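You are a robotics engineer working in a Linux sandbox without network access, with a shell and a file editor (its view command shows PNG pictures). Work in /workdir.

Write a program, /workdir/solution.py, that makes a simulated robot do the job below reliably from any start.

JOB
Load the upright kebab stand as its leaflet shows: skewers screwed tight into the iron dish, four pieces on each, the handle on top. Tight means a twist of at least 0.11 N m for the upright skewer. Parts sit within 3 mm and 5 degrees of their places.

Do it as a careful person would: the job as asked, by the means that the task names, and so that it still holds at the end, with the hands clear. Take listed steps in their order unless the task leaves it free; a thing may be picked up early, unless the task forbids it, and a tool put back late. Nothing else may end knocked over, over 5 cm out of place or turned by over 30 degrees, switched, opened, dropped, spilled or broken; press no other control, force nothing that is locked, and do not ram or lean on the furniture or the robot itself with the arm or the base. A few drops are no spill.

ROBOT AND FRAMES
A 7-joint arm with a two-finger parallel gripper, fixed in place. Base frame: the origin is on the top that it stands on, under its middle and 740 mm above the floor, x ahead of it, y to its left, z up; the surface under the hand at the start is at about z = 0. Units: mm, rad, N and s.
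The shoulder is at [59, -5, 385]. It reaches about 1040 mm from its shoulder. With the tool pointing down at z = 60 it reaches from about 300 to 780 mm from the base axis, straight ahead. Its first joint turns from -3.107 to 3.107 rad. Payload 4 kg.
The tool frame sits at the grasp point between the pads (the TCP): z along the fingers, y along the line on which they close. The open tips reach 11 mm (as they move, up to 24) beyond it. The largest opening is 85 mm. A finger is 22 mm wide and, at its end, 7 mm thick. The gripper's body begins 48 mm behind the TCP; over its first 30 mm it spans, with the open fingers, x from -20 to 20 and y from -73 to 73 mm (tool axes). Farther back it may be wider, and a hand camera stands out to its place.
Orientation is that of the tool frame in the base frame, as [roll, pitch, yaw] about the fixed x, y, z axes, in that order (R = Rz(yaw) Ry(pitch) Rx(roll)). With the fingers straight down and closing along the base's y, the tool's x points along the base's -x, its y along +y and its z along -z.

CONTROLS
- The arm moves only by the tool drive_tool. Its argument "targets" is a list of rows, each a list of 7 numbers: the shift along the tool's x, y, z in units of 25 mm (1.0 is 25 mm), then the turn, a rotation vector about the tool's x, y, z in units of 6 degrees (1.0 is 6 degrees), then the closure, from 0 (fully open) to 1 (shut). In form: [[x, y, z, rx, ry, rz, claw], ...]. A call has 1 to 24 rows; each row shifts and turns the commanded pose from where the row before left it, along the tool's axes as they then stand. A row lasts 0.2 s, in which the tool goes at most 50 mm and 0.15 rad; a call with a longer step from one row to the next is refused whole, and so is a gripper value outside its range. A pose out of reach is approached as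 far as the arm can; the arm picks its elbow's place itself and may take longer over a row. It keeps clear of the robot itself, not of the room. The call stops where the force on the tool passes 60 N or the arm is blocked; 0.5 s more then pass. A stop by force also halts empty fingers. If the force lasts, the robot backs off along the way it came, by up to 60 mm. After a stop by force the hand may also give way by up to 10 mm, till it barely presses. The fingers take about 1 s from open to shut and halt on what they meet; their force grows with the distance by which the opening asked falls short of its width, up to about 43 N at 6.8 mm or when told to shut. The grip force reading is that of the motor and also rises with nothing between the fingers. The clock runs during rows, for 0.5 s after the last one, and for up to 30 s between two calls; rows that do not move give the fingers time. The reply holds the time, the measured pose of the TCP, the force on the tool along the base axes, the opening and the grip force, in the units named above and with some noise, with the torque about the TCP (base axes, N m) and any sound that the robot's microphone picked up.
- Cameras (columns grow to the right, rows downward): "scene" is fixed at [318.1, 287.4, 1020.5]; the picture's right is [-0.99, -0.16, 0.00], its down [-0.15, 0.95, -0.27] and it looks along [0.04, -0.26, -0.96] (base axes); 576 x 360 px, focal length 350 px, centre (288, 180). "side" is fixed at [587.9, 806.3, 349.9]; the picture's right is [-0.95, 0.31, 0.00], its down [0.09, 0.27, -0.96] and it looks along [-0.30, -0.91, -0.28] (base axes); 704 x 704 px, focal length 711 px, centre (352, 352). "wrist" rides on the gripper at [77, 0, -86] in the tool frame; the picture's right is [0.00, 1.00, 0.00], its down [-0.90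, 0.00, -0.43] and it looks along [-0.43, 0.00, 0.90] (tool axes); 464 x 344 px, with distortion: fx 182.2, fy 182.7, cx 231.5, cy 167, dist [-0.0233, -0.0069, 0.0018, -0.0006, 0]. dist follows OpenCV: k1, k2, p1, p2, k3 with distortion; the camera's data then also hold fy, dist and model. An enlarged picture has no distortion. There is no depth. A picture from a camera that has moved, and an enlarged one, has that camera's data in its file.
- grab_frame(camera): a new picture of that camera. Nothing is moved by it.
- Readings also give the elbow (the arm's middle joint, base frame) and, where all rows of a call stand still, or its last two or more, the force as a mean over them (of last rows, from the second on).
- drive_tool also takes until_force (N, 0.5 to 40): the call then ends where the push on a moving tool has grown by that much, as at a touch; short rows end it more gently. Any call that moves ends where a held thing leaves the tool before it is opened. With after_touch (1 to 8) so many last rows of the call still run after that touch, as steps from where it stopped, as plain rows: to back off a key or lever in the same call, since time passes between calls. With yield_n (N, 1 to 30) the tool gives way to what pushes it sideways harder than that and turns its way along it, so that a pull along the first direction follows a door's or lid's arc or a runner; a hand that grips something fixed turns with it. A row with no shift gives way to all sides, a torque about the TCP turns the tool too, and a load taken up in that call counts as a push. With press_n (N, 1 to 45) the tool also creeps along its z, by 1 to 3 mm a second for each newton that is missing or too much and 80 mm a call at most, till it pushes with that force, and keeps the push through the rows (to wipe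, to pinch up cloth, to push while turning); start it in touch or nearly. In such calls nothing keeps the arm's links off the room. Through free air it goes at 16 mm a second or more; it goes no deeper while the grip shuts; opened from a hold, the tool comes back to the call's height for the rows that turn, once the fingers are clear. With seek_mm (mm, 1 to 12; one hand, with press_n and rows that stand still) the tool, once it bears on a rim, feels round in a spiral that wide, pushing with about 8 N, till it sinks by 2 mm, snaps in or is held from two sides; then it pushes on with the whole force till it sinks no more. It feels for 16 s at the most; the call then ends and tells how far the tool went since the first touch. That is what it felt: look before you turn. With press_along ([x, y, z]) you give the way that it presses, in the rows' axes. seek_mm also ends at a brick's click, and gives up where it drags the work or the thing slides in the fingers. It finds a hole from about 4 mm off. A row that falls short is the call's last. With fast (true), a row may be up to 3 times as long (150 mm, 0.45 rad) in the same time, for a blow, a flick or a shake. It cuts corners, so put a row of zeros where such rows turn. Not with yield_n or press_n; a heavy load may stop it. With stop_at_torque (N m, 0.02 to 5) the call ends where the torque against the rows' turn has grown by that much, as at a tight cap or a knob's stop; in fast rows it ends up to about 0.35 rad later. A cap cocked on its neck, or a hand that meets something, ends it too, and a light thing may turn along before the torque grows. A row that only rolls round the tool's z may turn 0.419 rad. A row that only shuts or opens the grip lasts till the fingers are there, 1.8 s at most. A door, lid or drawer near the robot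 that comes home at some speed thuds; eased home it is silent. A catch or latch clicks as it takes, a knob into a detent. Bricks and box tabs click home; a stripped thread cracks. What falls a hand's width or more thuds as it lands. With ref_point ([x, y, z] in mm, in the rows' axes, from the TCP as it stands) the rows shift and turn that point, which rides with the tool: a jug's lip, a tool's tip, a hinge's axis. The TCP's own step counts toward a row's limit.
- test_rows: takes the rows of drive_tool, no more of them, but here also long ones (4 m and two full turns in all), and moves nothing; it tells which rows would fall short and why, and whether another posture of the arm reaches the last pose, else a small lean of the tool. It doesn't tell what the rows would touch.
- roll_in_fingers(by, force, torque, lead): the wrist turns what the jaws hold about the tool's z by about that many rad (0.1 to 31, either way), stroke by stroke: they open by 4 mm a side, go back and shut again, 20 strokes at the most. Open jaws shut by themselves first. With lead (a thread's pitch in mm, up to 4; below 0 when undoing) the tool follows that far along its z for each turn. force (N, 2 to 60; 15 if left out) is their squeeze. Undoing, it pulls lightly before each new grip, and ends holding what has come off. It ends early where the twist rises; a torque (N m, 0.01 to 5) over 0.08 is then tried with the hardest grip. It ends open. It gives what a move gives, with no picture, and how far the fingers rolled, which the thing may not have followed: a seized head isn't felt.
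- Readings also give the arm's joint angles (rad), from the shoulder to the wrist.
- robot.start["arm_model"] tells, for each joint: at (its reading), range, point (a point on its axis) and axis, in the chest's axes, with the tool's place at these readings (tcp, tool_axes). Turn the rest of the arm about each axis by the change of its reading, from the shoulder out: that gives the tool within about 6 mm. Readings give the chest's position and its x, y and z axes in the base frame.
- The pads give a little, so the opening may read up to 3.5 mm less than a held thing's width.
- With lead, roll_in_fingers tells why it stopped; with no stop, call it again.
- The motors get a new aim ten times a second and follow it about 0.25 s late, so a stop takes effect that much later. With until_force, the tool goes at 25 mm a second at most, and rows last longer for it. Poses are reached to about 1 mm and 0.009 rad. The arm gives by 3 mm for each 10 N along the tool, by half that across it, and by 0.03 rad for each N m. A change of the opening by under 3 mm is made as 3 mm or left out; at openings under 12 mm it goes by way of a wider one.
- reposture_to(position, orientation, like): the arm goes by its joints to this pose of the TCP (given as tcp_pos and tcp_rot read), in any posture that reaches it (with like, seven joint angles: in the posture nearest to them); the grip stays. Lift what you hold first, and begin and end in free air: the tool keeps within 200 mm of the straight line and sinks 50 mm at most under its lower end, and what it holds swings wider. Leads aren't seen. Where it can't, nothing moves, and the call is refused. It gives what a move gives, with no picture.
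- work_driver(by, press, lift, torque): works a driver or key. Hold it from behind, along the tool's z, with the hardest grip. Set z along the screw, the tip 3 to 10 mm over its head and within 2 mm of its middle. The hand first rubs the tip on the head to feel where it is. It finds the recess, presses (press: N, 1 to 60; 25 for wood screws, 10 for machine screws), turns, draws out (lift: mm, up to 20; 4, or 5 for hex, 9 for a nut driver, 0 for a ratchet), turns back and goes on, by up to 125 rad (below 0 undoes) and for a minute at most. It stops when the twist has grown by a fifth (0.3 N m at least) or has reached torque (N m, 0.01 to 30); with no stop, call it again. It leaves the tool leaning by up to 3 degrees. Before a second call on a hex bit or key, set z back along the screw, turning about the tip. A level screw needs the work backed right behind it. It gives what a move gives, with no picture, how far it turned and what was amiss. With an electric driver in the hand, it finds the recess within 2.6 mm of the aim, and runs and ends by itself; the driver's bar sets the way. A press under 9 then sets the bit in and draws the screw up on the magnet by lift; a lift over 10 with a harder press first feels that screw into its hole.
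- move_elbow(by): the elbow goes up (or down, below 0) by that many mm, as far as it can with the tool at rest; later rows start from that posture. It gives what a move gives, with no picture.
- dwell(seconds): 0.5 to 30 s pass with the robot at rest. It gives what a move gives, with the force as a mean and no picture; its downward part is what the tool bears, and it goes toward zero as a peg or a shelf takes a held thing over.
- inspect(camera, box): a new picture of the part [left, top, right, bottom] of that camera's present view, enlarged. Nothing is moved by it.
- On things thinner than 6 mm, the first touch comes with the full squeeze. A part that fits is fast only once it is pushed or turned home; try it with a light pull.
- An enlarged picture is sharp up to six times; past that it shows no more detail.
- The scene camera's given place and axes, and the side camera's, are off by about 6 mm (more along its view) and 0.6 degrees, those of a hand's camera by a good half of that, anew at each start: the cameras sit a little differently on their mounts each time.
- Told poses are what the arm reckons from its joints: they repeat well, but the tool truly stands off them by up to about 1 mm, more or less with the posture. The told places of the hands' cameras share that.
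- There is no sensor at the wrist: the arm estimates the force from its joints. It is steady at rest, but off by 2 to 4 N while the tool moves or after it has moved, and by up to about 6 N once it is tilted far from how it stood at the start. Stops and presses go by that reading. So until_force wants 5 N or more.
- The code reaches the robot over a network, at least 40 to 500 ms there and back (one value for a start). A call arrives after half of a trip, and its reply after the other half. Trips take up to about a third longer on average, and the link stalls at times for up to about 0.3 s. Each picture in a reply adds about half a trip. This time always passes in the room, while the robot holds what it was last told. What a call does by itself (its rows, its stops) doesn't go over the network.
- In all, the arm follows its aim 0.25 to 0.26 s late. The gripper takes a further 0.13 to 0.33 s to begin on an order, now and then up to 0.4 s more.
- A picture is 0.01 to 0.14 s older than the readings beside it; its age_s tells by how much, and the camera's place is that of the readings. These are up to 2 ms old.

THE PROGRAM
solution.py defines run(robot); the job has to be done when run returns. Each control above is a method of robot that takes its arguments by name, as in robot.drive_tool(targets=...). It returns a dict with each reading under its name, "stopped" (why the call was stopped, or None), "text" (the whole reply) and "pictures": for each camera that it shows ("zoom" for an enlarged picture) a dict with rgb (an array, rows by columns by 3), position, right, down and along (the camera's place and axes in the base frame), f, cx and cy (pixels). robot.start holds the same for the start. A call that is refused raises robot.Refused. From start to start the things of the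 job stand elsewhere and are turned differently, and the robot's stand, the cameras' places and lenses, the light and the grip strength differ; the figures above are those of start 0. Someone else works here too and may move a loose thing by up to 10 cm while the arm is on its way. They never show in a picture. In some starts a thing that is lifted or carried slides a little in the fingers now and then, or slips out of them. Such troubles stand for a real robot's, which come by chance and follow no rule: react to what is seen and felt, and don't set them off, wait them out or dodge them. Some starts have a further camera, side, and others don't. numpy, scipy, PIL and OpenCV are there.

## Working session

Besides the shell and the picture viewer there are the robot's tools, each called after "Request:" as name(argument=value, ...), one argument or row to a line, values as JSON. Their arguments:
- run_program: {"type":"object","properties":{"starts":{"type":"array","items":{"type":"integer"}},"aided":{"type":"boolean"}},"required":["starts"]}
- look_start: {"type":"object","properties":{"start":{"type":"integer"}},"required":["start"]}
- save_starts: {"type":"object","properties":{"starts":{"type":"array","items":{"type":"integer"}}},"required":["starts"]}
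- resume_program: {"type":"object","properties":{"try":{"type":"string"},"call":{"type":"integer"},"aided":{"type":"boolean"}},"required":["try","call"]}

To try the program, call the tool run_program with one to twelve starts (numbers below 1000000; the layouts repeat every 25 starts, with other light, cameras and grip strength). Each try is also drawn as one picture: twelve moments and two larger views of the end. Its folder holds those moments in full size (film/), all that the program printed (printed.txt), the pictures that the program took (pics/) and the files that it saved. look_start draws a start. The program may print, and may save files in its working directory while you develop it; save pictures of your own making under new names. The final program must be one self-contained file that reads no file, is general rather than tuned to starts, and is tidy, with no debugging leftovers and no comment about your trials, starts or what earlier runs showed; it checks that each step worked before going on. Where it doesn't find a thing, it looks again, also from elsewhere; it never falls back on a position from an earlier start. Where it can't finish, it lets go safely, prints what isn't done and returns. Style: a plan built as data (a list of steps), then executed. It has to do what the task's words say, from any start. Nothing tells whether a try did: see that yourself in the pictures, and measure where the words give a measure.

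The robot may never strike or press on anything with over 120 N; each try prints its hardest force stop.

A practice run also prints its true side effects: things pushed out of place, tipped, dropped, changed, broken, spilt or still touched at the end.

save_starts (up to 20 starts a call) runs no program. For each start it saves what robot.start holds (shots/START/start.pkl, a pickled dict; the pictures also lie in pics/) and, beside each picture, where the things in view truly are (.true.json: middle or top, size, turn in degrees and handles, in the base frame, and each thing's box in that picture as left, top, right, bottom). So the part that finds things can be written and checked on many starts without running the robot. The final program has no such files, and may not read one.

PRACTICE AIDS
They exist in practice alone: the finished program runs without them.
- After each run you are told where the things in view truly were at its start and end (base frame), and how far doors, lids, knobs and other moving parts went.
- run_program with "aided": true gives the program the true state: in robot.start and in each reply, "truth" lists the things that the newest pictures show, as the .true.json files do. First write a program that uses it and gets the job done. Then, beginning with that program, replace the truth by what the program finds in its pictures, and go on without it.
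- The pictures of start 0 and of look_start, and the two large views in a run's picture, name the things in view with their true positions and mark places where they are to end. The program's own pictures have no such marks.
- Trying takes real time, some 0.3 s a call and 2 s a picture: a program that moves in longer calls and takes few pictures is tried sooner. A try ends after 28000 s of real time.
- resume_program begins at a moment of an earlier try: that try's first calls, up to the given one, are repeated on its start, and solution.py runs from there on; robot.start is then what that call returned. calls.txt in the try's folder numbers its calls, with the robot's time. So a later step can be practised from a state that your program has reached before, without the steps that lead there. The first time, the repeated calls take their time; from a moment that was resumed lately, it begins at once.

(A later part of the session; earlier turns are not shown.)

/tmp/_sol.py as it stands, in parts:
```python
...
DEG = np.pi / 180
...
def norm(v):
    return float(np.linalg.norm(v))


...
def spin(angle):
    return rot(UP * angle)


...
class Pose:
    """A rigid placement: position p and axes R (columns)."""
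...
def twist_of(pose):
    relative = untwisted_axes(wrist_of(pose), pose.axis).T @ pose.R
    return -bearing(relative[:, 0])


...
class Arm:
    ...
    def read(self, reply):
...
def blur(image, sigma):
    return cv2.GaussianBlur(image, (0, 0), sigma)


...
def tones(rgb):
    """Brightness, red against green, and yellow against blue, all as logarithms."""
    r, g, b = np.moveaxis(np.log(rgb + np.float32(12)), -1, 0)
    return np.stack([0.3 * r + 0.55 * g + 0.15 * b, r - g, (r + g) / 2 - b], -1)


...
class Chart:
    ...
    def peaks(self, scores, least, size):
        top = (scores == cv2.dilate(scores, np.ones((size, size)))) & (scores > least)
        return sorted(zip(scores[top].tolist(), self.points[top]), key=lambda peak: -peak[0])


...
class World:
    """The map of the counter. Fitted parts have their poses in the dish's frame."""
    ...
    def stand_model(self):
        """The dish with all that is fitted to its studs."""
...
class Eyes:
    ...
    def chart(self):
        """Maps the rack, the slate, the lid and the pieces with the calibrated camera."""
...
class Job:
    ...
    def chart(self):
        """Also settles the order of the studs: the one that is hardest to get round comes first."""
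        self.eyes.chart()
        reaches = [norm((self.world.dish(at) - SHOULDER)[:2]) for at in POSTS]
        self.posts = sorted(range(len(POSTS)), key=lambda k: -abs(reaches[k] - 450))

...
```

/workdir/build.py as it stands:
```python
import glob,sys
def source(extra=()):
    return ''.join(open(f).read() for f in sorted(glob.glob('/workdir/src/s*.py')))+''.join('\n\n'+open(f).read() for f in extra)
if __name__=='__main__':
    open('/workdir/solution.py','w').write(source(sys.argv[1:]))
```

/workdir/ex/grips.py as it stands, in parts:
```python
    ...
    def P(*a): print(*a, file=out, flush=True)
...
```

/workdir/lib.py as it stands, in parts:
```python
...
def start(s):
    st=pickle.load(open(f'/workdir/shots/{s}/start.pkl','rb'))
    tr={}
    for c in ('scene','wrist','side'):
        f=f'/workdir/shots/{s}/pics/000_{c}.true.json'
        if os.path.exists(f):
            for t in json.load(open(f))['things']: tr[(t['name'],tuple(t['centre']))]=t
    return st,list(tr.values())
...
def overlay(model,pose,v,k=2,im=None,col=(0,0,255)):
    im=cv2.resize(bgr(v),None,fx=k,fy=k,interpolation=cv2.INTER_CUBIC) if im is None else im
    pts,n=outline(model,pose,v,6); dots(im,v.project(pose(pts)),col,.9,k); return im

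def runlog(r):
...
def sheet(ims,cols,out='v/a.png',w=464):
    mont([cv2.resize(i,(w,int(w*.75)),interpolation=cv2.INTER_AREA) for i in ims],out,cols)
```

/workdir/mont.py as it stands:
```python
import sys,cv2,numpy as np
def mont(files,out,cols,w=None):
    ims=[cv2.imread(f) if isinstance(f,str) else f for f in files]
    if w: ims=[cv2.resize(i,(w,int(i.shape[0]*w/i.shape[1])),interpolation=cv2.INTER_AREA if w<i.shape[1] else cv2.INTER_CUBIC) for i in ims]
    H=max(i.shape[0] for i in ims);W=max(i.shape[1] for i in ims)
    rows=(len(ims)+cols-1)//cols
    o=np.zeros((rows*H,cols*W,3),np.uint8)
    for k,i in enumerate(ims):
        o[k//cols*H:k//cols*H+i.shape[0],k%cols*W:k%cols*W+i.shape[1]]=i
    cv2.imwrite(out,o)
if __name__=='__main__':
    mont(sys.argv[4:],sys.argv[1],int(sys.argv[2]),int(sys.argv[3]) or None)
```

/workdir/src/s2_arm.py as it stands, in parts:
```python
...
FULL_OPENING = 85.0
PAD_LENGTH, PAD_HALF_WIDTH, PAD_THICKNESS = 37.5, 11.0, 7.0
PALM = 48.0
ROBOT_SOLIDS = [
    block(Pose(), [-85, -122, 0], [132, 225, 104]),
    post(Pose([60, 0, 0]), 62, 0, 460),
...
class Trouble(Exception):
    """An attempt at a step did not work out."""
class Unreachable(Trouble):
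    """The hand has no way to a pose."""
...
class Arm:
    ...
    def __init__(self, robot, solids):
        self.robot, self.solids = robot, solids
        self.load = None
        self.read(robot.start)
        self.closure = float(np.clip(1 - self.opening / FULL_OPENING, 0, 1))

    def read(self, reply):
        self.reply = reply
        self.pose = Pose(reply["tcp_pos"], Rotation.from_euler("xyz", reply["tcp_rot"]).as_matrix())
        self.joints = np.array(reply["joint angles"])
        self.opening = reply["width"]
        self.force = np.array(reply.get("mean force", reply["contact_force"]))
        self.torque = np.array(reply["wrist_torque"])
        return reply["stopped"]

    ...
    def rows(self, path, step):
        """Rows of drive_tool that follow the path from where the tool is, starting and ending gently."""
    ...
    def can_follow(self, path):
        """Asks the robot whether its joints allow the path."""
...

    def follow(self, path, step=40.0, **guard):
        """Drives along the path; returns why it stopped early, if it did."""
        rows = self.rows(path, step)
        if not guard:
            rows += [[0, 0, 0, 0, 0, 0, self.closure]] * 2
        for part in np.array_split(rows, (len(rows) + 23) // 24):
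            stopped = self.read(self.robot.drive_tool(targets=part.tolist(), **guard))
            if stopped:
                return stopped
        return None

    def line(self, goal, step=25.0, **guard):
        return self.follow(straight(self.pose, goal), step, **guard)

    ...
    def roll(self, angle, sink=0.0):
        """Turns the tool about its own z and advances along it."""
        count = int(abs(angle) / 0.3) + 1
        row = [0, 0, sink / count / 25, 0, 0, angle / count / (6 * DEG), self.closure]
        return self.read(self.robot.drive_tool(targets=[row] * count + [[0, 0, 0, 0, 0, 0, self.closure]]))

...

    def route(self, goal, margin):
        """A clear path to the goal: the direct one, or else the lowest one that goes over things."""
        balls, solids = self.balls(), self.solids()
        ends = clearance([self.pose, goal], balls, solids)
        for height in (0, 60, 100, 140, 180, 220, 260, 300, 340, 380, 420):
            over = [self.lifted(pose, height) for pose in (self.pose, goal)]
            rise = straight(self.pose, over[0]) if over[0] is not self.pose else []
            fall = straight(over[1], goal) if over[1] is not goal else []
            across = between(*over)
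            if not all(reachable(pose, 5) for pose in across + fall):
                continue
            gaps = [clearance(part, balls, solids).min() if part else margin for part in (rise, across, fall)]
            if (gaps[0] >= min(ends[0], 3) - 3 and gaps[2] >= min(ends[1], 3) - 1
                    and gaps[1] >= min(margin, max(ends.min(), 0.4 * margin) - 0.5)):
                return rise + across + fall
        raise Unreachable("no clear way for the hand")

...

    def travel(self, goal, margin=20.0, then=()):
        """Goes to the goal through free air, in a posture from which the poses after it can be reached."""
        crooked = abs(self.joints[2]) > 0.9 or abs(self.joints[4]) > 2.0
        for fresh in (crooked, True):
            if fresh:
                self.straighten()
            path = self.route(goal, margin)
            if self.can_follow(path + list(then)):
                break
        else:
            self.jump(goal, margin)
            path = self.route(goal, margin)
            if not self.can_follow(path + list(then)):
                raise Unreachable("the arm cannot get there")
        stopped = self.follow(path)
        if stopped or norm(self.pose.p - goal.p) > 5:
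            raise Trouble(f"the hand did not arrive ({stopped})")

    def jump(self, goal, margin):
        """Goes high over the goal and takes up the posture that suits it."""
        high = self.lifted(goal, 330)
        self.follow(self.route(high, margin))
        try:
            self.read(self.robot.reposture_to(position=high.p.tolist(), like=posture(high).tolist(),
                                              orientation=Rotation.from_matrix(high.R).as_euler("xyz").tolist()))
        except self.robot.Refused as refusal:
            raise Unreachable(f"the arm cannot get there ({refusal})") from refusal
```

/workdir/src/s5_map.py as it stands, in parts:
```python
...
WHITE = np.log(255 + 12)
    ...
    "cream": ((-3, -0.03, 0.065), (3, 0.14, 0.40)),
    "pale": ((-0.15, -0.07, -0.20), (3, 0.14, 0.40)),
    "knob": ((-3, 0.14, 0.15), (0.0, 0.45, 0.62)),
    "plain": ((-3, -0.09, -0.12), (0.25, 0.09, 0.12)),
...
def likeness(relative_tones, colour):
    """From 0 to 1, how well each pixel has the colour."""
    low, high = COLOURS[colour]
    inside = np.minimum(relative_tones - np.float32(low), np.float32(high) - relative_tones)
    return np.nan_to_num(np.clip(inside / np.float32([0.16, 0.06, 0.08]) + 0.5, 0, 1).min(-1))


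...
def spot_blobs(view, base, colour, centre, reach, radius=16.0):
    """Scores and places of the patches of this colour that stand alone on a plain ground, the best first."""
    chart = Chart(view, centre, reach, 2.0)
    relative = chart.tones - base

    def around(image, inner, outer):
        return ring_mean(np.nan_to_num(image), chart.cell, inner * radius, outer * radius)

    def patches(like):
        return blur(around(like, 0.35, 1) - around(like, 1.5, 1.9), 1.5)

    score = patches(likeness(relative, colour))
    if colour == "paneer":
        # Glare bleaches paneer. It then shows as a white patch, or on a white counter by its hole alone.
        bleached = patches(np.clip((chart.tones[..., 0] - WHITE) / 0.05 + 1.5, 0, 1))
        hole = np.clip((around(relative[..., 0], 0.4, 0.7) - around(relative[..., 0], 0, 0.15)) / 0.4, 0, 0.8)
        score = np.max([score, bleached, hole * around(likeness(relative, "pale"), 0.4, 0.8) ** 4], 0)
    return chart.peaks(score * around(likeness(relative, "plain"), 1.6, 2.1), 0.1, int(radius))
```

```bash
cd /workdir && python - <<'E'
import re
s=open('src/s5_map.py').read()
a=s.index('    score = patches(likeness(relative, colour))')
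s=s[:a]+'''    score = patches(likeness(relative, colour))
    if colour == "paneer":
        # Glare bleaches paneer. It then shows as a white patch, or on a white counter by its hole alone.
        light = chart.tones[..., 0]
        white = np.clip((light - WHITE) / 0.06 + 2.0, 0, 1)
        hole = np.clip((around(light, 0.4, 0.7) - around(light, 0, 0.15)) / 0.6, 0, 1) * around(white, 0.4, 0.8) ** 2
        score = np.max([score, patches(white), 1.2 * blur(hole, 1.0)], 0)
        score *= np.clip(1 - 4 * around(likeness(relative, "onion"), 0, 1.3), 0, 1)
    return chart.peaks(score * around(likeness(relative, "plain"), 1.6, 2.1), 0.1, int(radius))
'''
s=s.replace('    "pale": ((-0.15, -0.07, -0.20), (3, 0.14, 0.40)),\n','')
open('src/s5_map.py','w').write(s)
E
python t14.py 2>&1 | grep -A1 "target\|paneer" | grep -v "^--\|orange"
```

```text
target None
  paneer worst [(0.54, 0), (0.57, 211), (0.6, 206), (0.65, 201), (0.67, 2), (0.69, 16), (0.69, 208)] 
      false [(0.59, 203, 311, 623), (0.59, 16, 695, -107), (0.56, 203, 391, 339), (0.55, 203, 221, 765), (0.51, 203, 489, 417)] 9
target 5.55
  paneer worst [(0, 0), (0, 0), (0, 0), (0.35, 222), (0.52, 211), (0.54, 1), (0.58, 213)] 
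      false [(0.78, 2, 189, 122), (0.73, 1, 303, 96), (0.72, 208, 535, 34), (0.71, 222, 154, 246), (0.69, 222, 256, 148)] 186
target 4.6
  paneer worst [(0.12, 16), (0.15, 16), (0.2, 16), (0.32, 201), (0.45, 206), (0.53, 0), (0.56, 201)] 
      false [(0.17, 211, 874, -136), (0.17, 208, 879, -128), (0.17, 2, 601, 386), (0.15, 213, 608, 392), (0.15, 206, 499, -339)] 0
```

```bash
cd /workdir && python - <<'E'
s=open('src/s5_map.py').read()
s=s.replace("1.2 * blur(hole, 1.0)","0.5 * blur(hole, 1.0)").replace('around(likeness(relative, "onion"), 0, 1.3)','around(likeness(relative, "onion") * (1 - white), 0, 1.3)')
open('src/s5_map.py','w').write(s)
E
python t14.py 2>&1 | grep -v "^--"
```

```text
target None
  orange worst [(0.64, 211), (0.69, 203), (0.73, 203), (0.75, 212), (0.87, 201), (0.87, 208), (0.87, 222)] 
      false [] 0
  onion worst [(0.41, 203), (0.6, 203), (0.7, 203), (0.81, 201), (0.87, 2), (0.88, 213), (0.89, 210)] 
      false [(0.26, 0, 516, 264), (0.18, 0, 602, 382), (0.17, 211, 306, 318), (0.16, 0, 634, 382), (0.15, 2, 77, 34)] 0
  green worst [(0.9, 0), (0.9, 201), (0.9, 208), (0.91, 0), (0.91, 1), (0.91, 210), (0.91, 212)] 
      false [] 0
  paneer worst [(0.55, 201), (0.57, 211), (0.6, 206), (0.61, 201), (0.64, 16), (0.65, 0), (0.65, 16)] 
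      false [(0.59, 203, 311, 623), (0.59, 16, 695, -107), (0.56, 203, 391, 339), (0.55, 203, 221, 765), (0.53, 0, 596, 378)] 10
target 5.55
  orange worst [(0.42, 208), (0.43, 210), (0.47, 2), (0.48, 201), (0.48, 211), (0.49, 1), (0.5, 206)] 
      false [(0.14, 206, 523, -457), (0.13, 206, 519, -463)] 0
  onion worst [(0.43, 210), (0.44, 210), (0.45, 208), (0.51, 2), (0.51, 204), (0.51, 213), (0.56, 208)] 
      false [(0.38, 0, 652, -24), (0.37, 0, 654, -22), (0.37, 0, 412, -18), (0.35, 0, 412, -16), (0.33, 0, 652, -22)] 0
  green worst [(0.61, 0), (0.65, 206), (0.73, 208), (0.77, 204), (0.8, 212), (0.83, 16), (0.87, 208)] 
      false [(0.14, 206, 545, -461), (0.14, 206, 535, -473)] 0
  paneer worst [(0.24, 1), (0.25, 16), (0.26, 208), (0.27, 1), (0.27, 16), (0.28, 2), (0.3, 206)] 
      false [(0.78, 2, 189, 122), (0.73, 1, 303, 96), (0.72, 208, 535, 34), (0.71, 222, 154, 246), (0.69, 222, 256, 148)] 186
target 4.6
  orange worst [(0.66, 211), (0.76, 212), (0.82, 201), (0.86, 16), (0.88, 213), (0.88, 222), (0.89, 213)] 
      false [] 0
  onion worst [(0.77, 201), (0.79, 212), (0.85, 2), (0.87, 213), (0.89, 16), (0.89, 210), (0.89, 213)] 
      false [(0.21, 0, 516, 264), (0.15, 211, 306, 320), (0.13, 0, 602, 382), (0.12, 0, 634, 382), (0.12, 0, 410, -18)] 0
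  green worst [(0.89, 0), (0.89, 201), (0.9, 0), (0.9, 1), (0.91, 201), (0.91, 208), (0.91, 210)] 
      false [] 0
  paneer worst [(0.12, 16), (0.15, 16), (0.2, 16), (0.32, 201), (0.45, 206), (0.53, 0), (0.56, 201)] 
      false [(0.17, 211, 874, -136), (0.17, 208, 879, -128), (0.17, 2, 601, 386), (0.15, 213, 608, 392), (0.15, 206, 499, -339)] 0
```

```bash
cd /workdir && python - <<'E'
s=open('src/s5_map.py').read()
a=s.index('        hole = np.clip(');b=s.index('        score *= np.clip')
s=s[:a]+'''        hole = np.clip((around(light, 0.4, 0.7) - around(light, 0, 0.15)) / 0.6, 0, 1) * around(white, 0.4, 0.8) ** 2
        hole = blur(cv2.dilate(hole, np.ones((3, 3))), 1.5)
        score = np.max([score, patches(white) * (0.5 + 0.7 * hole), 0.42 * hole], 0)
'''+s[b:]
open('src/s5_map.py','w').write(s)
E
python t14.py 2>&1 | grep -A1 "target\|paneer" | grep -v "^--\|orange"
```

```text
target None
  paneer worst [(0.55, 201), (0.56, 16), (0.57, 211), (0.6, 206), (0.64, 201), (0.65, 0), (0.67, 2)] 
      false [(0.3, 203, 311, 623), (0.3, 16, 695, -107), (0.28, 203, 391, 339), (0.27, 203, 221, 765), (0.27, 0, 596, 378)] 0
target 5.55
  paneer worst [(0.2, 0), (0.23, 1), (0.23, 222), (0.26, 16), (0.27, 1), (0.27, 208), (0.28, 2)] 
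      false [(0.4, 2, 189, 122), (0.37, 208, 597, 250), (0.36, 222, 154, 246), (0.36, 208, 535, 34), (0.36, 1, 303, 96)] 0
target 4.6
  paneer worst [(0.12, 16), (0.15, 16), (0.2, 16), (0.32, 201), (0.45, 206), (0.53, 0), (0.56, 201)] 
      false [(0.17, 211, 874, -136), (0.17, 208, 879, -128), (0.17, 2, 601, 386), (0.15, 213, 608, 392), (0.15, 206, 499, -339)] 0
```

```bash
cd /workdir && cat ex/grips.py | head -50; grep -v "^[0-9]* \(choose\|piece\|STEP\|calibrate\|chart\)" runs/022_start206/log.txt | cut -c1-170 | head -70
```

```text
def run(robot):
    world = World(); arm = Arm(robot, lambda: ROBOT_SOLIDS + [block(Pose(), [-2000, -2000, -100], [2000, 2000, 0])])
    out = open('log.txt', 'w')
    def P(*a): print(*a, file=out, flush=True)
    st = robot.start
    P(st['tcp_pos'], st['elbow'], st['joint angles'], st['pictures']['scene']['position'])
    truth = st['truth']
    r = robot.drive_tool(targets=[[0, 0, -1, 0, 0, 0, 0]] * 4); arm.read(r); P(r['stopped'], r['tcp_pos'], r['elbow'], r['joint angles'])
    def grip(o):
        arm.closure = 1 - o / 85
        a = robot.drive_tool(targets=[[0, 0, 0, 0, 0, 0, arm.closure]]); b = robot.dwell(seconds=0.8); arm.read(b)
        return f"{o:.1f}->{a['width']}/{a['grasp_force']}{'!' if a['stopped'] else ''} {b['width']}/{b['grasp_force']}"
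    for name, kind in KINDS.items():
        things = [t for t in truth if name in t['name'] and min(abs(t['centre'][2] - kind.height / 2 - f) for f in (0, 12)) < 0.6 and norm(t['centre'][:2]) > 230]
        for n, t in enumerate(things):
            part = Part(name, Pose(t['centre'], spin(t['yaw'] * DEG)))
            level = (3.5, 5.5, kind.width)[n]
            first_ = True
            on_slate = t['centre'][2] > kind.height / 2 + 6
            for turn, shy in ([(0, 0), (0, 5), (0, 8), (0, 11), (90, 0)] + ([(10, 0), (20, 0), (30, 0), (45, 0)] if name == 'onion' else [])):
                hold = Hold(part, turn * DEG)
                pose = part.pose @ hold.grasp(0, shy)
                if abs(twist_of(pose)) > 1.6: pose = pose @ Pose(R=spin(np.pi))
                grip(hold.open)
                if norm(rotvec(arm.pose.R.T @ pose.R)) > 0.1 or first_:
                    arm.line(arm.lifted(arm.pose, 70)); arm.travel(pose.raised(40))
                first_ = False
                if arm.line(pose, 5, until_force=8): P('touch'); continue
                arm.settle(pose, within=0.6)
                a = grip(kind.width - 2); grip(hold.open); b = grip(kind.width - 3.5)
                P(name, t['centre'], turn, shy, '|', a, '|', b)
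            grip(hold.open); P(name, t['centre'], 'LEVEL', grip(kind.width - level)); grip(hold.open)
            arm.line(arm.lifted(arm.pose, 200))
[24.1, -450.0, 307.2] [49.0, -175.2, 766.9] [-1.606, 0.428, 0.07, 1.644, -0.033, 1.07, -1.454] [  47.2 -630.4 1079. ]
None [24.4, -449.6, 407.2] [53.1, -142.1, 780.9] [-1.583, 0.344, 0.103, 1.433, -0.035, 1.365, -1.452]
orange [244.0, -194.0, 26.0] 0 0 | 30.0->31.1/4.3 31.1/4.6 | 28.5->30.8/8.4 30.8/7.8
orange [244.0, -194.0, 26.0] 0 5 | 30.0->30.0/5.5 31.1/3.6 | 28.5->30.8/8.3 30.8/8.4
orange [244.0, -194.0, 26.0] 0 8 | 30.0->31.1/4.1 31.1/4.6 | 28.5->30.8/8.7 30.8/8.4
orange [244.0, -194.0, 26.0] 0 11 | 30.0->30.8/11.6 31.1/4.7 | 28.5->30.8/9.5 30.8/9.2
orange [244.0, -194.0, 26.0] 90 0 | 30.0->30.8/11.9 31.6/2.7 | 28.5->30.8/9.3 30.8/9.2
orange [244.0, -194.0, 26.0] LEVEL 28.5->30.8/8.7 30.8/8.8
orange [236.0, -487.0, 14.0] 0 0 | 30.0->31.1/2.9 31.1/4.7 | 28.5->30.8/8.4 30.8/8.8
orange [236.0, -487.0, 14.0] 0 5 | 30.0->30.8/11.2 31.1/3.7 | 28.5->30.8/9.0 30.8/8.3
orange [236.0, -487.0, 14.0] 0 8 | 30.0->31.1/4.1! 31.1/5.1 | 28.5->30.8/9.4 30.8/9.1
orange [236.0, -487.0, 14.0] 0 11 | 30.0->30.8/11.6 30.5/4.1 | 28.5->30.8/8.2 30.8/8.5
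orange [236.0, -487.0, 14.0] 90 0 | 30.0->30.8/11.1 34.4/0.9 | 28.5->30.8/8.7 30.8/8.2
orange [236.0, -487.0, 14.0] LEVEL 26.5->30.5/17.3 30.5/17.5
touch
onion [437.0, -136.0, 9.0] 0 5 | 34.0->35.6/4.4 35.6/4.4 | 32.5->35.3/9.0 35.3/8.3
onion [437.0, -136.0, 9.0] 0 8 | 34.0->34.7/0.4 34.7/0.0 | 32.5->32.8/0.5 33.3/1.5
onion [437.0, -136.0, 9.0] 0 11 | 34.0->33.9/0.0 33.9/0.2 | 32.5->32.8/0.0 32.8/0.1
onion [437.0, -136.0, 9.0] 90 0 | 34.0->35.6/4.0 35.6/3.6 | 32.5->35.3/8.3 35.3/8.3
touch
onion [437.0, -136.0, 9.0] 20 0 | 34.0->35.6/5.6 35.6/5.1 | 32.5->35.3/8.9 35.3/9.0
onion [437.0, -136.0, 9.0] 30 0 | 34.0->35.3/1.3! 35.3/2.2 | 32.5->34.7/5.6 34.7/5.3
onion [437.0, -136.0, 9.0] 45 0 | 34.0->35.6/3.9 35.6/3.4 | 32.5->34.7/8.1 34.7/8.9
onion [437.0, -136.0, 9.0] LEVEL 32.5->34.7/8.5 34.7/8.4
onion [138.0, -440.0, 9.0] 0 0 | 34.0->35.3/9.4 35.6/4.6 | 32.5->35.3/8.8 35.3/9.4
onion [138.0, -440.0, 9.0] 0 5 | 34.0->35.3/1.1 35.6/3.6 | 32.5->35.3/9.0 35.3/8.7
onion [138.0, -440.0, 9.0] 0 8 | 34.0->33.9/0.1! 33.9/0.2 | 32.5->32.8/0.0 32.8/0.1
onion [138.0, -440.0, 9.0] 0 11 | 34.0->33.9/0.0 33.9/0.0 | 32.5->32.8/0.1 32.8/0.1
onion [138.0, -440.0, 9.0] 90 0 | 34.0->35.6/4.8 35.6/3.8 | 32.5->35.3/8.8 35.3/8.6
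onion [138.0, -440.0, 9.0] 10 0 | 34.0->37.5/1.1! 34.7/2.7 | 32.5->34.4/9.2 34.4/9.7
onion [138.0, -440.0, 9.0] 20 0 | 34.0->35.6/3.1 35.6/3.3 | 32.5->35.3/8.1 35.3/8.4
onion [138.0, -440.0, 9.0] 30 0 | 34.0->33.6/27.5 35.3/2.1 | 32.5->34.4/8.9 34.4/8.9
onion [138.0, -440.0, 9.0] 45 0 | 34.0->35.6/4.3 35.6/3.4 | 32.5->35.3/8.5 35.3/8.7
onion [138.0, -440.0, 9.0] LEVEL 30.5->34.4/16.9 34.4/17.1
onion [108.0, -359.0, 9.0] 0 0 | 34.0->35.6/4.1 35.6/4.3 | 32.5->35.3/9.5 35.3/9.0
onion [108.0, -359.0, 9.0] 0 5 | 34.0->34.7/10.7 35.6/4.7 | 32.5->35.3/9.0 35.3/8.4
onion [108.0, -359.0, 9.0] 0 8 | 34.0->34.7/0.7 34.7/0.5 | 32.5->31.9/1.9 31.9/2.1
onion [108.0, -359.0, 9.0] 0 11 | 34.0->34.4/0.0 34.4/0.0 | 32.5->32.5/0.1 32.5/0.0
onion [108.0, -359.0, 9.0] 90 0 | 34.0->35.6/6.9 35.3/5.2 | 32.5->34.7/9.6 34.7/9.9
onion [108.0, -359.0, 9.0] 10 0 | 34.0->35.3/1.6 35.3/1.3 | 32.5->34.4/8.9 34.4/9.2
onion [108.0, -359.0, 9.0] 20 0 | 34.0->35.6/3.7 35.6/3.6 | 32.5->35.3/8.5 35.3/8.7
onion [108.0, -359.0, 9.0] 30 0 | 34.0->40.9/1.2! 42.0/0.7 | 32.5->34.7/7.6 34.7/7.0
onion [108.0, -359.0, 9.0] 45 0 | 34.0->37.2/0.8! 35.6/4.3 | 32.5->35.3/8.9 35.3/8.7
onion [108.0, -359.0, 9.0] LEVEL 0.0->33.9/31.8 33.9/31.2
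touch
green [451.0, -263.0, 14.0] 0 5 | 29.0->30.5/4.0 30.5/3.7 | 27.5->29.7/9.5 29.7/9.1
touch
green [451.0, -263.0, 14.0] 0 11 | 29.0->29.7/2.7! 29.7/3.0 | 27.5->29.7/5.2 29.7/5.2
touch
green [451.0, -263.0, 14.0] LEVEL 27.5->29.7/8.4 29.7/8.9
green [275.0, -304.0, 26.0] 0 0 | 29.0->29.7/9.2 34.7/1.2 | 27.5->29.1/4.3 29.1/4.8
green [275.0, -304.0, 26.0] 0 5 | 29.0->29.7/1.2 29.7/1.8 | 27.5->29.1/4.3 29.1/4.6
green [275.0, -304.0, 26.0] 0 8 | 29.0->29.7/1.6 29.7/1.4 | 27.5->29.1/4.3 29.1/4.6
green [275.0, -304.0, 26.0] 0 11 | 29.0->29.7/2.2 29.7/2.4 | 27.5->28.8/11.6 29.1/6.7
green [275.0, -304.0, 26.0] 90 0 | 29.0->30.0/4.0 30.0/3.5 | 27.5->29.7/9.2 29.7/8.8
green [275.0, -304.0, 26.0] LEVEL 25.5->29.1/14.8 29.1/14.9
green [115.0, -298.0, 14.0] 0 0 | 29.0->30.0/3.9 30.0/3.8 | 27.5->29.7/9.7 29.7/9.2
green [115.0, -298.0, 14.0] 0 5 | 29.0->30.5/3.3! 30.0/5.0 | 27.5->29.7/9.4 29.7/9.6
green [115.0, -298.0, 14.0] 0 8 | 29.0->30.5/3.4 30.5/3.0 | 27.5->29.7/8.8 29.7/8.9
green [115.0, -298.0, 14.0] 0 11 | 29.0->38.9/0.2 30.0/3.3 | 27.5->29.1/9.1 29.1/7.2
green [115.0, -298.0, 14.0] 90 0 | 29.0->30.5/3.8 30.5/3.7 | 27.5->29.7/9.3 29.7/9.5
green [115.0, -298.0, 14.0] LEVEL 0.0->27.2/31.3 27.2/31.7
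paneer [453.0, -421.0, 10.0] 0 0 | 28.0->28.3/0.0 28.8/3.6 | 26.5->28.3/5.4 28.3/5.4
paneer [453.0, -421.0, 10.0] 0 5 | 28.0->28.0/12.9 29.7/0.5 | 26.5->28.0/6.7 28.0/6.3
paneer [453.0, -421.0, 10.0] 0 8 | 28.0->28.8/2.6 28.3/1.9 | 26.5->28.0/5.1 28.0/5.2
paneer [453.0, -421.0, 10.0] 0 11 | 28.0->28.0/0.1 28.0/0.1 | 26.5->27.2/0.4 27.2/0.5
paneer [453.0, -421.0, 10.0] 90 0 | 28.0->27.2/26.0 28.8/2.3 | 26.5->28.0/7.3 28.0/7.2
paneer [453.0, -421.0, 10.0] LEVEL 26.5->28.0/6.7 28.0/6.7
touch
paneer [336.0, -402.0, 10.0] 0 5 | 28.0->29.1/5.1 29.1/5.5 | 26.5->28.3/10.0 28.8/9.7
```

```bash
cd /workdir && tail -14 runs/022_start206/log.txt | cut -c1-150; grep LEVEL runs/022_start212/log.txt; ls runs/022_start206; grep -i "paneer" runs/022_start212/log.txt | cut -c1-140
```

```text
green [115.0, -298.0, 14.0] 90 0 | 29.0->30.5/3.8 30.5/3.7 | 27.5->29.7/9.3 29.7/9.5
green [115.0, -298.0, 14.0] LEVEL 0.0->27.2/31.3 27.2/31.7
paneer [453.0, -421.0, 10.0] 0 0 | 28.0->28.3/0.0 28.8/3.6 | 26.5->28.3/5.4 28.3/5.4
paneer [453.0, -421.0, 10.0] 0 5 | 28.0->28.0/12.9 29.7/0.5 | 26.5->28.0/6.7 28.0/6.3
paneer [453.0, -421.0, 10.0] 0 8 | 28.0->28.8/2.6 28.3/1.9 | 26.5->28.0/5.1 28.0/5.2
paneer [453.0, -421.0, 10.0] 0 11 | 28.0->28.0/0.1 28.0/0.1 | 26.5->27.2/0.4 27.2/0.5
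paneer [453.0, -421.0, 10.0] 90 0 | 28.0->27.2/26.0 28.8/2.3 | 26.5->28.0/7.3 28.0/7.2
paneer [453.0, -421.0, 10.0] LEVEL 26.5->28.0/6.7 28.0/6.7
touch
paneer [336.0, -402.0, 10.0] 0 5 | 28.0->29.1/5.1 29.1/5.5 | 26.5->28.3/10.0 28.8/9.7
touch
paneer [336.0, -402.0, 10.0] 0 11 | 28.0->28.3/0.1 28.3/1.0 | 26.5->27.2/1.1 27.2/1.3
touch
paneer [336.0, -402.0, 10.0] LEVEL 24.5->28.0/17.7 28.0/18.1
orange [444.0, 238.0, 14.0] LEVEL 28.5->30.7/7.0 30.7/6.4
orange [482.0, 472.0, 14.0] LEVEL 26.5->30.5/13.3 30.5/13.1
orange [350.0, 466.0, 26.0] LEVEL 0.0->0.0/28.9 0.0/29.1
onion [187.0, 602.0, 9.0] LEVEL 32.5->32.9/1.0 32.9/2.5
onion [182.0, 344.0, 9.0] LEVEL 30.5->34.8/13.6 34.8/12.7
onion [341.0, 578.0, 21.0] LEVEL 0.0->33.6/36.6 33.6/36.2
green [428.0, 544.0, 26.0] LEVEL 27.5->28.8/3.0 28.8/3.7
green [414.0, 370.0, 26.0] LEVEL 25.5->29.3/13.0 29.3/13.4
green [266.0, 611.0, 14.0] LEVEL 0.0->24.7/35.6 24.5/36.4
paneer [123.0, 569.0, 10.0] LEVEL 26.5->27.6/3.3 27.6/3.8
paneer [294.0, 470.0, 22.0] LEVEL 24.5->28.3/13.6 28.3/13.8
paneer [441.0, 293.0, 10.0] LEVEL 0.0->23.3/35.5 22.8/36.2
calls.txt
film
film.png
log.txt
pics
printed.txt
solution.py
paneer [123.0, 569.0, 10.0] 0 0 | 28.0->29.3/3.2 29.3/3.1 | 26.5->28.8/7.9 28.8/8.3
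paneer [123.0, 569.0, 10.0] 0 5 | 28.0->37.9/0.1! 28.3/2.0 | 26.5->27.6/3.9 27.6/3.8
paneer [123.0, 569.0, 10.0] 0 8 | 28.0->28.3/0.1 28.3/0.0 | 26.5->27.6/3.5 27.6/4.2
paneer [123.0, 569.0, 10.0] 0 11 | 28.0->28.3/0.0 28.3/0.0 | 26.5->26.4/0.1 26.4/0.1
paneer [123.0, 569.0, 10.0] 90 0 | 28.0->27.1/0.6 28.3/1.3 | 26.5->27.6/3.8 27.6/4.2
paneer [123.0, 569.0, 10.0] LEVEL 26.5->27.6/3.3 27.6/3.8
paneer [294.0, 470.0, 22.0] 0 0 | 28.0->28.8/10.2 28.3/0.1 | 26.5->28.1/3.8 28.1/3.9
paneer [294.0, 470.0, 22.0] 0 5 | 28.0->28.3/1.7 28.3/1.8 | 26.5->27.6/4.5 27.6/5.0
paneer [294.0, 470.0, 22.0] 0 8 | 28.0->28.3/1.8 28.3/1.6 | 26.5->27.6/5.3 27.6/5.4
paneer [294.0, 470.0, 22.0] 0 11 | 28.0->27.6/0.1 27.6/0.3 | 26.5->26.9/0.3 26.9/0.5
paneer [294.0, 470.0, 22.0] 90 0 | 28.0->29.3/4.1 29.3/4.5 | 26.5->28.8/5.8 28.8/5.9
paneer [294.0, 470.0, 22.0] LEVEL 24.5->28.3/13.6 28.3/13.8
paneer [441.0, 293.0, 10.0] 0 0 | 28.0->29.3/3.5 29.3/4.5 | 26.5->28.8/5.6 28.8/5.2
paneer [441.0, 293.0, 10.0] 0 5 | 28.0->29.3/4.7 29.3/4.1 | 26.5->28.8/5.7 28.8/6.4
paneer [441.0, 293.0, 10.0] 0 8 | 28.0->29.3/4.2 29.3/4.5 | 26.5->28.8/6.2 28.8/5.8
paneer [441.0, 293.0, 10.0] 0 11 | 28.0->28.1/1.3 28.1/0.7 | 26.5->25.2/1.8 25.7/1.7
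paneer [441.0, 293.0, 10.0] 90 0 | 28.0->28.3/13.0 29.3/3.0 | 26.5->28.8/8.0 28.8/8.2
paneer [441.0, 293.0, 10.0] LEVEL 0.0->23.3/35.5 22.8/36.2
```

```bash
cd /workdir && head -3 runs/022_start212/log.txt | cut -c1-250; head -12 runs/021_start212/log.txt | cut -c1-250; head -8 runs/021_start212/calls.txt | cut -c1-200; python - <<'E'
from lib import *
for s in range(25):
    st=start(s)[0]; P=Pose(st['tcp_pos'],Rotation.from_euler('xyz',st['tcp_rot']).as_matrix())
    print(s,P.p.round(),np.round(st['joint angles'],1),'%.1f'%twist_of(P), np.round(st['elbow']))
E
```

```text
[89.4, 450.8, 345.5] [85.0, 160.0, 773.0] [1.449, 0.396, -0.079, 1.562, 0.031, 1.185, 1.609] [ 488.8  322.6 1041.8]
stopped in row 1: the arm was blocked (arm near the robot's body); the commanded pose is now the measured one [89.0, 450.8, 345.5] [85.0, 160.0, 773.0] [1.449, 0.396, -0.079, 1.564, 0.031, 1.185, 1.609]
orange [444.0, 238.0, 14.0] 0 0 | 30.0->31.2/3.8 31.2/3.8 | 28.5->30.7/8.4 30.7/8.0
0 STEP find the dish, the leaflet, the rack and the slate 0.00
2 STOP stopped in row 2: the arm was blocked (arm near the robot's body); the commanded pose is now the measured one
3 TROUBLE the hand did not arrive (stopped in row 2: the arm was blocked (arm near the robot's body); the commanded pose is now the measured one)
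5 STEP find the dish, the leaflet, the rack and the slate 2.40
7 STOP stopped in row 2: the arm was blocked (arm near the robot's body); the commanded pose is now the measured one
8 TROUBLE the hand did not arrive (stopped in row 2: the arm was blocked (arm near the robot's body); the commanded pose is now the measured one)
10 STEP find the dish, the leaflet, the rack and the slate 4.80
14 STEP calibrate the hand camera on the dish 21.60
22 calibrate 0.89 [313.36 227.08  -0.35] 88.15 [-0.53  0.53 -3.13] [ 0.07 -0.16  0.65]
23 STEP map the loose parts 47.50
28 chart 0.89 [-36.18 297.21   0.  ] 12 [('or', 479, 471), ('or', 349, 466), ('on', 181, 347), ('on', 341, 576), ('on', 187, 601), ('gr', 417, 368), ('gr', 431, 545), ('gr', 267, 609), ('pa', 122, 570), ('pa', 440, 295), ('pa', 294, 471), ('or', 441,
29 STEP stand skewer 1 on its stud 70.40
1 0.1 s grab_frame
2 0.4 s test_rows
3 1.2 s drive_tool
4 2.4 s drive_tool
5 2.5 s grab_frame
6 2.8 s test_rows
7 3.6 s drive_tool
8 4.8 s drive_tool
0 [ 472. -240.  334.] [-0.2  0.5  0.4  1.5 -0.2  1.2 -2.4] -2.6 [246. -53. 759.]
1 [508. 114. 256.] [-0.2  0.6 -0.8  1.7  0.5  1.   2.4] 2.9 [302. -64. 723.]
2 [464. 206. 284.] [ 0.1  0.5 -0.5  1.7  0.3  1.   2.4] 2.7 [268.  17. 750.]
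3 [420. 178. 296.] [-0.   0.4 -0.6  1.8  0.3  1.   2.4] 2.7 [228.  -8. 771.]
4 [ 371. -420.  268.] [-0.9  0.6  0.1  1.4 -0.1  1.1 -2.2] -2.2 [ 210. -194.  727.]
5 [ 257. -344.  290.] [-1.   0.3  0.1  1.9 -0.   1.  -2. ] -2.1 [ 135. -118.  782.]
6 [  84. -537.  241.] [-1.5  0.7  0.1  1.4 -0.   1.  -1.6] -1.6 [  76. -266.  710.]
7 [  67. -526.  280.] [-1.5  0.6  0.1  1.4 -0.   1.1 -1.5] -1.6 [  67. -244.  728.]
8 [ 545. -146.  253.] [ 0.1  0.7  0.7  1.5 -0.5  1.1 -2.4] -2.8 [327.  28. 709.]
9 [ 259. -417.  325.] [-1.1  0.4  0.1  1.6 -0.   1.1 -2. ] -2.0 [ 139. -158.  767.]
10 [222. 448. 281.] [ 1.2  0.5 -0.1  1.6  0.1  1.   1.9] 1.9 [150. 187. 751.]
11 [ 516. -172.  332.] [ 0.1  0.5  0.7  1.5 -0.4  1.2 -2.5] -2.8 [280.  10. 743.]
12 [228. 408. 260.] [ 1.1  0.5 -0.1  1.7  0.1  0.9  1.9] 2.0 [152. 169. 759.]
13 [389. 341. 339.] [ 0.7  0.4 -0.1  1.5  0.   1.2  2.3] 2.3 [198. 119. 764.]
14 [ 315. -427.  326.] [-1.   0.5  0.1  1.4 -0.   1.2 -2.1] -2.1 [ 169. -174.  752.]
15 [ 528. -129.  285.] [ 0.2  0.6  0.8  1.6 -0.4  1.1 -2.5] -2.9 [300.  41. 728.]
16 [ 416. -368.  331.] [-0.6  0.5  0.3  1.4 -0.2  1.2 -2.2] -2.3 [ 235. -132.  744.]
17 [ 294. -334.  299.] [-0.9  0.3  0.1  1.8 -0.   1.  -2.1] -2.2 [ 149. -114.  780.]
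18 [ 496. -221.  346.] [-0.1  0.5  0.5  1.4 -0.3  1.3 -2.4] -2.7 [262. -36. 752.]
19 [539.  65. 243.] [-0.4  0.8 -0.9  1.6  0.7  1.1  2.4] 3.0 [ 327. -124.  686.]
20 [ 564. -143.  313.] [ 0.2  0.7  0.9  1.4 -0.5  1.3 -2.4] -2.9 [327.  47. 706.]
21 [ 532. -108.  270.] [ 0.2  0.6  0.8  1.6 -0.5  1.1 -2.5] -2.9 [304.  54. 723.]
22 [475. 280. 304.] [ 0.4  0.6 -0.3  1.5  0.2  1.1  2.4] 2.5 [271.  78. 741.]
23 [ 494. -277.  312.] [-0.3  0.6  0.4  1.4 -0.2  1.2 -2.4] -2.6 [277. -81. 736.]
24 [543. -12. 245.] [-0.6  0.8 -1.   1.6  0.7  1.2  2.6] -3.1 [ 305. -177.  677.]
```

```bash
cd /workdir && for s in 201 206 208 212 213; do echo == $s; grep -n -B1 -A1 "STOP.*left the\|shifted\|slipped\|come up" runs/021_start$s/log.txt | grep -v EXTRA | cut -d: -f2- | cut -c1-110 | grep -v "^--" | head -24; done
```

```text
== 201
66-231 held skewer 0.27 [0.03 0.32 0.04] 0.29
232 TROUBLE the skewer has shifted in the fingers
 the force on the tool passed its limit at 71 N (the readings are from after the stop); the commanded pose is 
127-417 take orange 31.20 3.20 [-0.15  0.1   0.69]
419 STOP stopped in row 6: the held thing left the tool; the commanded pose is now the measured one
420 TROUBLE the orange did not come up
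130-423 STEP thread the orange piece on skewer 3 828.40
== 206
89-306 choose orange (4, 0, np.float64(44.0)) 
311 STOP stopped in row 3: the held thing left the tool; the commanded pose is now the measured one
91-312 take orange 31.60 3.10 [ 0.03 -0.12 -0.13]
103-349 choose orange (1, 0, np.float64(44.0)) 
354 STOP stopped in row 3: the held thing left the tool; the commanded pose is now the measured one
105-355 take orange 31.60 3.50 [0.65 0.57 0.13]
357 STOP stopped in row 6: the held thing left the tool; the commanded pose is now the measured one
358 TROUBLE the orange did not come up
108-361 STEP thread the orange piece on skewer 2 704.10
128-414 choose onion (3, 0, np.float64(48.0)) 
419 STOP stopped in row 3: the held thing left the tool; the commanded pose is now the measured one
130-420 take onion 36.70 0.60 [-0.01 -0.34  0.08]
138-438 choose onion (3, 0, np.float64(48.0)) 
443 STOP stopped in row 3: the held thing left the tool; the commanded pose is now the measured one
140-444 take onion 40.00 0.90 [-0.47 -0.23  0.25]
197-602 choose paneer (4, 0, np.float64(42.0)) 
607 STOP stopped in row 3: the held thing left the tool; the commanded pose is now the measured one
199-608 take paneer 36.70 0.90 [ 0.25 -0.23 -0.37]
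209-638 take paneer 28.80 2.00 [-0.43 -0.24  0.56]
640 TROUBLE the paneer did not come up
== 208
128-393 choose onion (6, 0, np.float64(48.0)) 
398 STOP stopped in row 3: the held thing left the tool; the commanded pose is now the measured one
130-399 take onion 41.70 1.20 [ 0.58  0.06 -0.11]
200-579 held handle 0.26 [-1.14  0.1   1.45] [ 0.51  2.78 -0.43]
580 TROUBLE the handle has shifted in the fingers
202-587 STEP put the handle on 1119.50
== 212
== 213
114-361 take orange 31.30 3.00 [ 0.4   0.05 -1.17]
363 STOP stopped in row 6: the held thing left the tool; the commanded pose is now the measured one
364 TROUBLE the orange did not come up
117-367 STEP thread the orange piece on skewer 3 693.00
131-406 slip onion [0. 0. 0.] 0.93 
409 STOP stopped in row 12: the held thing left the tool; the commanded pose is now the measured one
 the held thing left the tool; the command 12.95
454 STOP stopped in row 6: the held thing left the tool; the commanded pose is now the measured one
 the held thing left the tool; the commanded pose is now the measured one)
183-542 take green 29.90 3.30 [-0.47 -0.07  0.04]
545 STOP stopped in row 8: the held thing left the tool; the commanded pose is now the measured one
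 the held thing left the tool; the commanded pose is now the measured one)
```

```bash
cd /workdir && grep -v "EXTRA" runs/021_start213/log.txt | sed -n '/^361/,/^372/p;/^400/,/^416/p;/^445/,/^460/p;/^540/,/^552/p' | cut -c1-130; echo; grep -v EXTRA runs/021_start212/log.txt | grep -B3 -A6 "held skewer 0.[2-4]" | cut -c1-130
```

```text
361 take orange 31.30 3.00 [ 0.4   0.05 -1.17]
363 STOP stopped in row 6: the held thing left the tool; the commanded pose is now the measured one
364 TROUBLE the orange did not come up
367 STEP thread the orange piece on skewer 3 693.00
372 piece orange [1131, 1072, 1169] 0.46 0.87 [390.71 226.58  14.72] 1.50
445 piece onion [1075, 1075, 1074] 0.10 0.99 [104.34 542.93   8.9 ] 1.50
446 choose onion (5, 0, np.float64(48.0)) 
451 take onion 35.70 3.40 [ 0.05  0.66 -0.53]
454 STOP stopped in row 6: the held thing left the tool; the commanded pose is now the measured one
455 TROUBLE the hand did not arrive (stopped in row 6: the held thing left the tool; the commanded pose is now the measured one)
458 STEP thread the onion piece on skewer 3 861.50
463 piece onion [1079, 1066, 1070] 0.11 0.99 [131.77 531.37   9.11] 1.50
464 choose onion (5, 0, np.float64(48.0)) 
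469 take onion 35.70 3.30 [-0.55 -0.15 -0.13]
472 stand 0.76 [-0.79 -1.11  0.21] -0.23
473 slip onion [0. 0. 0.] 0.95 
476 thread [0. 0. 0.] False 109.72 [-1.2  0.9  0.7] 35.70
478 release 15.42
481 height onion 0.42 1090.98
482 STEP thread the green piece on skewer 1 907.60
486 piece green [1102, 1141, 1118] 0.31 0.92 [348.01 520.78  25.61] 0.00
487 choose green (8, 0, np.float64(43.0)) 
492 take green 29.90 3.10 [-0.19 -0.37 -0.43]
496 stand 0.89 [-0.04  2.03  0.2 ] 0.26
497 slip green [-0.25  0.   -0.  ] 0.84 
500 thread [0. 0. 0.] False 105.72 [-0.8  0.2  1.3] 29.90
502 release 0.52
505 height green 0.67 1057.49
506 STEP thread the green piece on skewer 2 952.80
510 piece green [1063, 1123, 1085] 0.26 0.89 [422.36 605.91  13.88] 3.00
511 choose green (6, 0, np.float64(43.0)) 
516 take green 29.90 3.00 [ 0.48 -0.19 -0.36]
519 stand 0.79 [ 1.28 -1.06 -0.19] 0.18
520 slip green [ 0.25 -0.25  0.  ] 0.87 
525 thread [0. 0. 0.] False 104.58 [ 0.3 -1.2  0.5] 29.90
527 release 1.68
530 height green 1.79 1070.14
531 STEP thread the green piece on skewer 3 998.40
536 piece green [1142, 1050, 1118] 0.39 0.99 [316.56 604.73  14.95] 6.15
537 choose green (44, 6, np.float64(43.0)) 
542 take green 29.90 3.30 [-0.47 -0.07  0.04]
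545 STOP stopped in row 8: the held thing left the tool; the commanded pose is now the measured one
546 TROUBLE the hand did not arrive (stopped in row 8: the held thing left the tool; the commanded pose is now the measured one)
549 STEP thread the green piece on skewer 3 1035.60
554 piece green [1108, 1121, 1140] 0.32 0.88 [313.2  444.55  25.63] 1.50
555 choose green (5, 0, np.float64(43.0)) 
560 take green 29.90 3.60 [ 0.13 -0.45 -0.01]
563 stand 0.77 [-0.53 -1.1   0.11] -0.33
564 slip green [0. 0. 0.] 0.92 
568 thread [0. 0. 0.] False 106.21 [-1.1 -0.6  0.3] 29.90
570 release 0.71
573 height green 0.87 1076.85
574 STEP thread the paneer piece on skewer 1 1083.70
578 piece paneer [1163, 1230, 1017] 0.87 0.78 [447.25 480.11  10.9 ] 3.35
582 piece paneer [1006, 1082, 1027] 0.23 0.87 [409.18 332.21   9.88] 2.12
583 choose paneer (8, 0, np.float64(42.0)) 
589 take paneer 29.30 3.20 [-0.57 -0.14  0.33]
592 stand 0.88 [-0.64  1.92  0.05] 0.08
593 slip paneer [-0.25  0.    0.  ] 0.92 
596 thread [0. 0. 0.] False 109.92 [-0.6 -1.5  0. ] 29.30
598 release 0.72
601 height paneer 0.28 1007.74
602 STEP thread the paneer piece on skewer 2 1139.20
606 piece paneer [1147, 1210, 1025] 0.81 0.77 [447.25 480.08  10.57] 2.12
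610 piece paneer [995, 1065, 1235] 0.59 0.88 [123.55 309.95   9.26] 3.35
611 choose paneer (7, 0, np.float64(42.0)) 
616 take paneer 29.30 3.70 [0.37 0.06 0.4 ]
619 stand 0.78 [ 1.11 -0.85 -0.12] 0.18
620 slip paneer [ 0.   -0.25  0.  ] 0.90 
624 thread [0. 0. 0.] False 109.91 [-0.2  0.6  0.5] 29.30
626 release 0.91
629 height paneer 0.74 1107.75
630 STEP thread the paneer piece on skewer 3 1195.20
635 piece paneer [1013, 1206, 1184] 0.89 0.84 [447.11 480.    10.96] 3.00
640 piece paneer [1170, 1183, 1011] 0.78 0.80 [447.19 480.1   10.85] 3.35
641 choose paneer (37, 12, np.float64(42.0)) 
647 take paneer 29.30 3.40 [ 0.08  0.4  -0.15]
650 stand 0.82 [-0.42 -0.59 -0.11] -0.57
651 slip paneer [0. 0. 0.] 0.96 
654 thread [0. 0. 0.] False 109.51 [-1.3 -0.4  0.4] 29.30
656 release 0.60
659 height paneer 1.50 1100.49
660 STEP put the handle on 1259.50
665 handle 0.90 [ 277.05 -104.27   -0.27] [-4.29 -3.2  -0.27] 0.08
666 choose handle (11, 6, 44.0) 
672 take handle 25.50 32.60 [-0.42  0.03  0.13]
675 stand 0.79 [0.7  0.24 0.13] 0.02
676 held handle 0.77 [ 0.16 -0.28 -2.04] [0.09 0.39 1.72]
680 pins False 132.74 [-1.2 -0.1  4.4]
683 STEP see that the handle is down 1302.60
686 handle on 0.81 [0.36 0.86 0.56] 0.28
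687 STEP take the hand away 1311.00

35 choose skewer (0, 0, 25.0) 
42 take skewer 6.70 35.70 [-0.41 -0.14  0.18]
45 stand 0.86 [ 0.35 -0.17 -0.06] 0.09
46 held skewer 0.45 [-0.19  0.34  0.03] 0.32
50 stud [0. 0. 0.] 17.97 [-3.2 -2.8 23.3]
51 TROUBLE the skewer met no stud
59 STEP stand skewer 1 on its stud 125.90
63 skewer 0.88 [216.94 423.78  12.05] [-2.56 -0.99  0.05] 0.12
64 choose skewer (0, 0, 25.0) 
69 take skewer 6.70 35.40 [-0.02  0.45 -0.09]
--
255 choose skewer (22, 18, 25.0) 
262 take skewer 6.70 35.70 [ 0.45 -0.21 -0.2 ]
265 stand 0.85 [-0.62 -0.5   0.05] -0.53
266 held skewer 0.37 [-0.04  0.37 -0.14] 0.31
269 STOP stopped in row 2: the force on the tool passed its limit at 76 N (the readings are from after the stop); the commanded po
272 STOP stopped in row 2: the force on the tool passed its limit at 77 N (the readings are from after the stop); the commanded po
275 STOP stopped in row 2: the force on the tool passed its limit at 73 N (the readings are from after the stop); the commanded po
278 felt stopped in row 4: the force on the tool changed by as much a 29.22
280 felt stopped in row 4: the force on the tool changed by as much a 29.22
281 stud [0. 0. 0.] 46.08 [-2.9  1.1  6. ]
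```

```bash
cd /workdir && python - <<'E'
s=open('src/s2_arm.py').read()
s=s.replace('''        self.opening = reply["width"]
''','''        self.opening, self.squeeze = reply["width"], reply["grasp_force"]
''')
a=s.index('    def follow(self'); b=s.index('    def line(self')
s=s[:a]+'''    def drive(self, rows, **guard):
        """Runs the rows; returns why they stopped early, if they did."""
        for part in np.array_split(rows, (len(rows) + 23) // 24):
            stopped = self.read(self.robot.drive_tool(targets=part.tolist(), **guard))
            if stopped:
                break
        if stopped and "passed its limit" in stopped:
            raise Trouble("the hand has struck something")
        if self.load is not None and (stopped and LOOSENED in stopped or not self.gripping()):
            self.grip(self.asked)
            if not self.gripping():
                raise Trouble("the part has slipped out of the fingers")
        return stopped

    def follow(self, path, step=40.0, **guard):
        """Drives along the path; returns why it stopped early, if it did."""
        for _ in range(3):
            stopped = self.drive(self.rows(path, step) + [self.still()] * (0 if guard else 2), **guard)
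            if not stopped or LOOSENED not in stopped:
                break
            gone = np.argmin([norm(pose.p - self.pose.p) + 100 * norm(pose.R - self.pose.R) for pose in path])
            path = path[min(gone + 1, len(path) - 1):]
        return stopped

'''+s[b:]
a=s.index('        return self.read(self.robot.drive_tool(targets=[row] * count'); b=s.index('    def route(self')
s=s[:a]+'''        return self.drive([row] * count + [self.still()])

    def still(self):
        return [0, 0, 0, 0, 0, 0, self.closure]

    def grip(self, opening):
        """Opens or shuts the fingers. The order is given again if they halt on nothing."""
        self.asked = min(opening, FULL_OPENING)
        for _ in range(4):
            self.read(self.robot.drive_tool(targets=[self.still()] * 3))
            if abs(self.opening - self.asked) < 1.5 or self.opening > self.asked and self.squeeze > 2.5:
                break

    def gripping(self):
        """Whether something keeps the fingers apart."""
        return self.opening - self.asked + 0.25 * min(self.squeeze, 2.0) > 1.0

'''+s[b:]
s=s.replace('''        self.closure = float(np.clip(1 - self.opening / FULL_OPENING, 0, 1))

''','''        self.asked = min(self.opening, FULL_OPENING)

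    @property
    def closure(self):
        return float(1 - self.asked / FULL_OPENING)

''')
s=s.replace('''PALM = 48.0
''','''PALM = 48.0
LOOSENED = "left the tool"
''')
a=s.index('    def travel(self'); b=s.index('    def jump(self')
s=s[:a]+'''    def travel(self, goal, margin=20.0, then=()):
        """Goes to the goal through free air, in a posture from which the poses after it can be reached."""
        for _ in range(5):
            stopped = self.follow(self.way(goal, margin, list(then)))
            if not stopped and norm(self.pose.p - goal.p) < 5:
                return
        raise Unreachable(f"the hand did not arrive ({stopped})")

    def way(self, goal, margin, then):
        """A path to the goal that the joints allow; the posture is changed first if need be."""
        crooked = abs(self.joints[2]) > 0.9 or abs(self.joints[4]) > 2.0
        for prepare in [None][crooked:] + [self.straighten, lambda: self.jump(goal, margin)]:
            if prepare:
                prepare()
            path = self.route(goal, margin)
            if self.can_follow(path + then):
                return path
        raise Unreachable("the arm cannot get there")

'''+s[b:]
open('src/s2_arm.py','w').write(s)
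E
cat > t16.py <<'E'
from lib import *
L=runlog('021_start205')
es=[e for e in L['log'] if e['tag']=='calibrate']
for e in es: print(e['values'])
print([ (t['centre'],t['yaw']) for t in start(5)[1] if 'dish' in t['name']])
e=es[0]; w=World(); model=w.stand_model(); pose=Pose(e['values'][1],spin(e['values'][2]*DEG))
sheet([overlay(model,pose,v) for v in e['views']],3)
E
python t16.py
```

```text
(0.42713881729461384, array([ 218.51, -213.95,    0.17]), 37.929557803390836, array([-0.28,  2.83,  3.95]), array([ 0.12, -0.5 , -0.21]))
(0.3856608419428216, array([ 216.2 , -216.1 ,    0.14]), 38.00667476083321, array([1.55, 0.15, 2.95]), array([ 0.  , -0.49, -0.26]))
(0.38559950628570044, array([ 216.47, -215.91,    0.17]), 37.98987501121604, array([1.86, 0.22, 2.86]), array([-0.01, -0.6 , -0.31]))
(0.3855172722897066, array([ 216.35, -216.  ,    0.16]), 38.00637372877237, array([1.9 , 0.02, 3.06]), array([-0.05, -0.59, -0.32]))
[([220.0, -212.0, 14.0], -172.0)]
```

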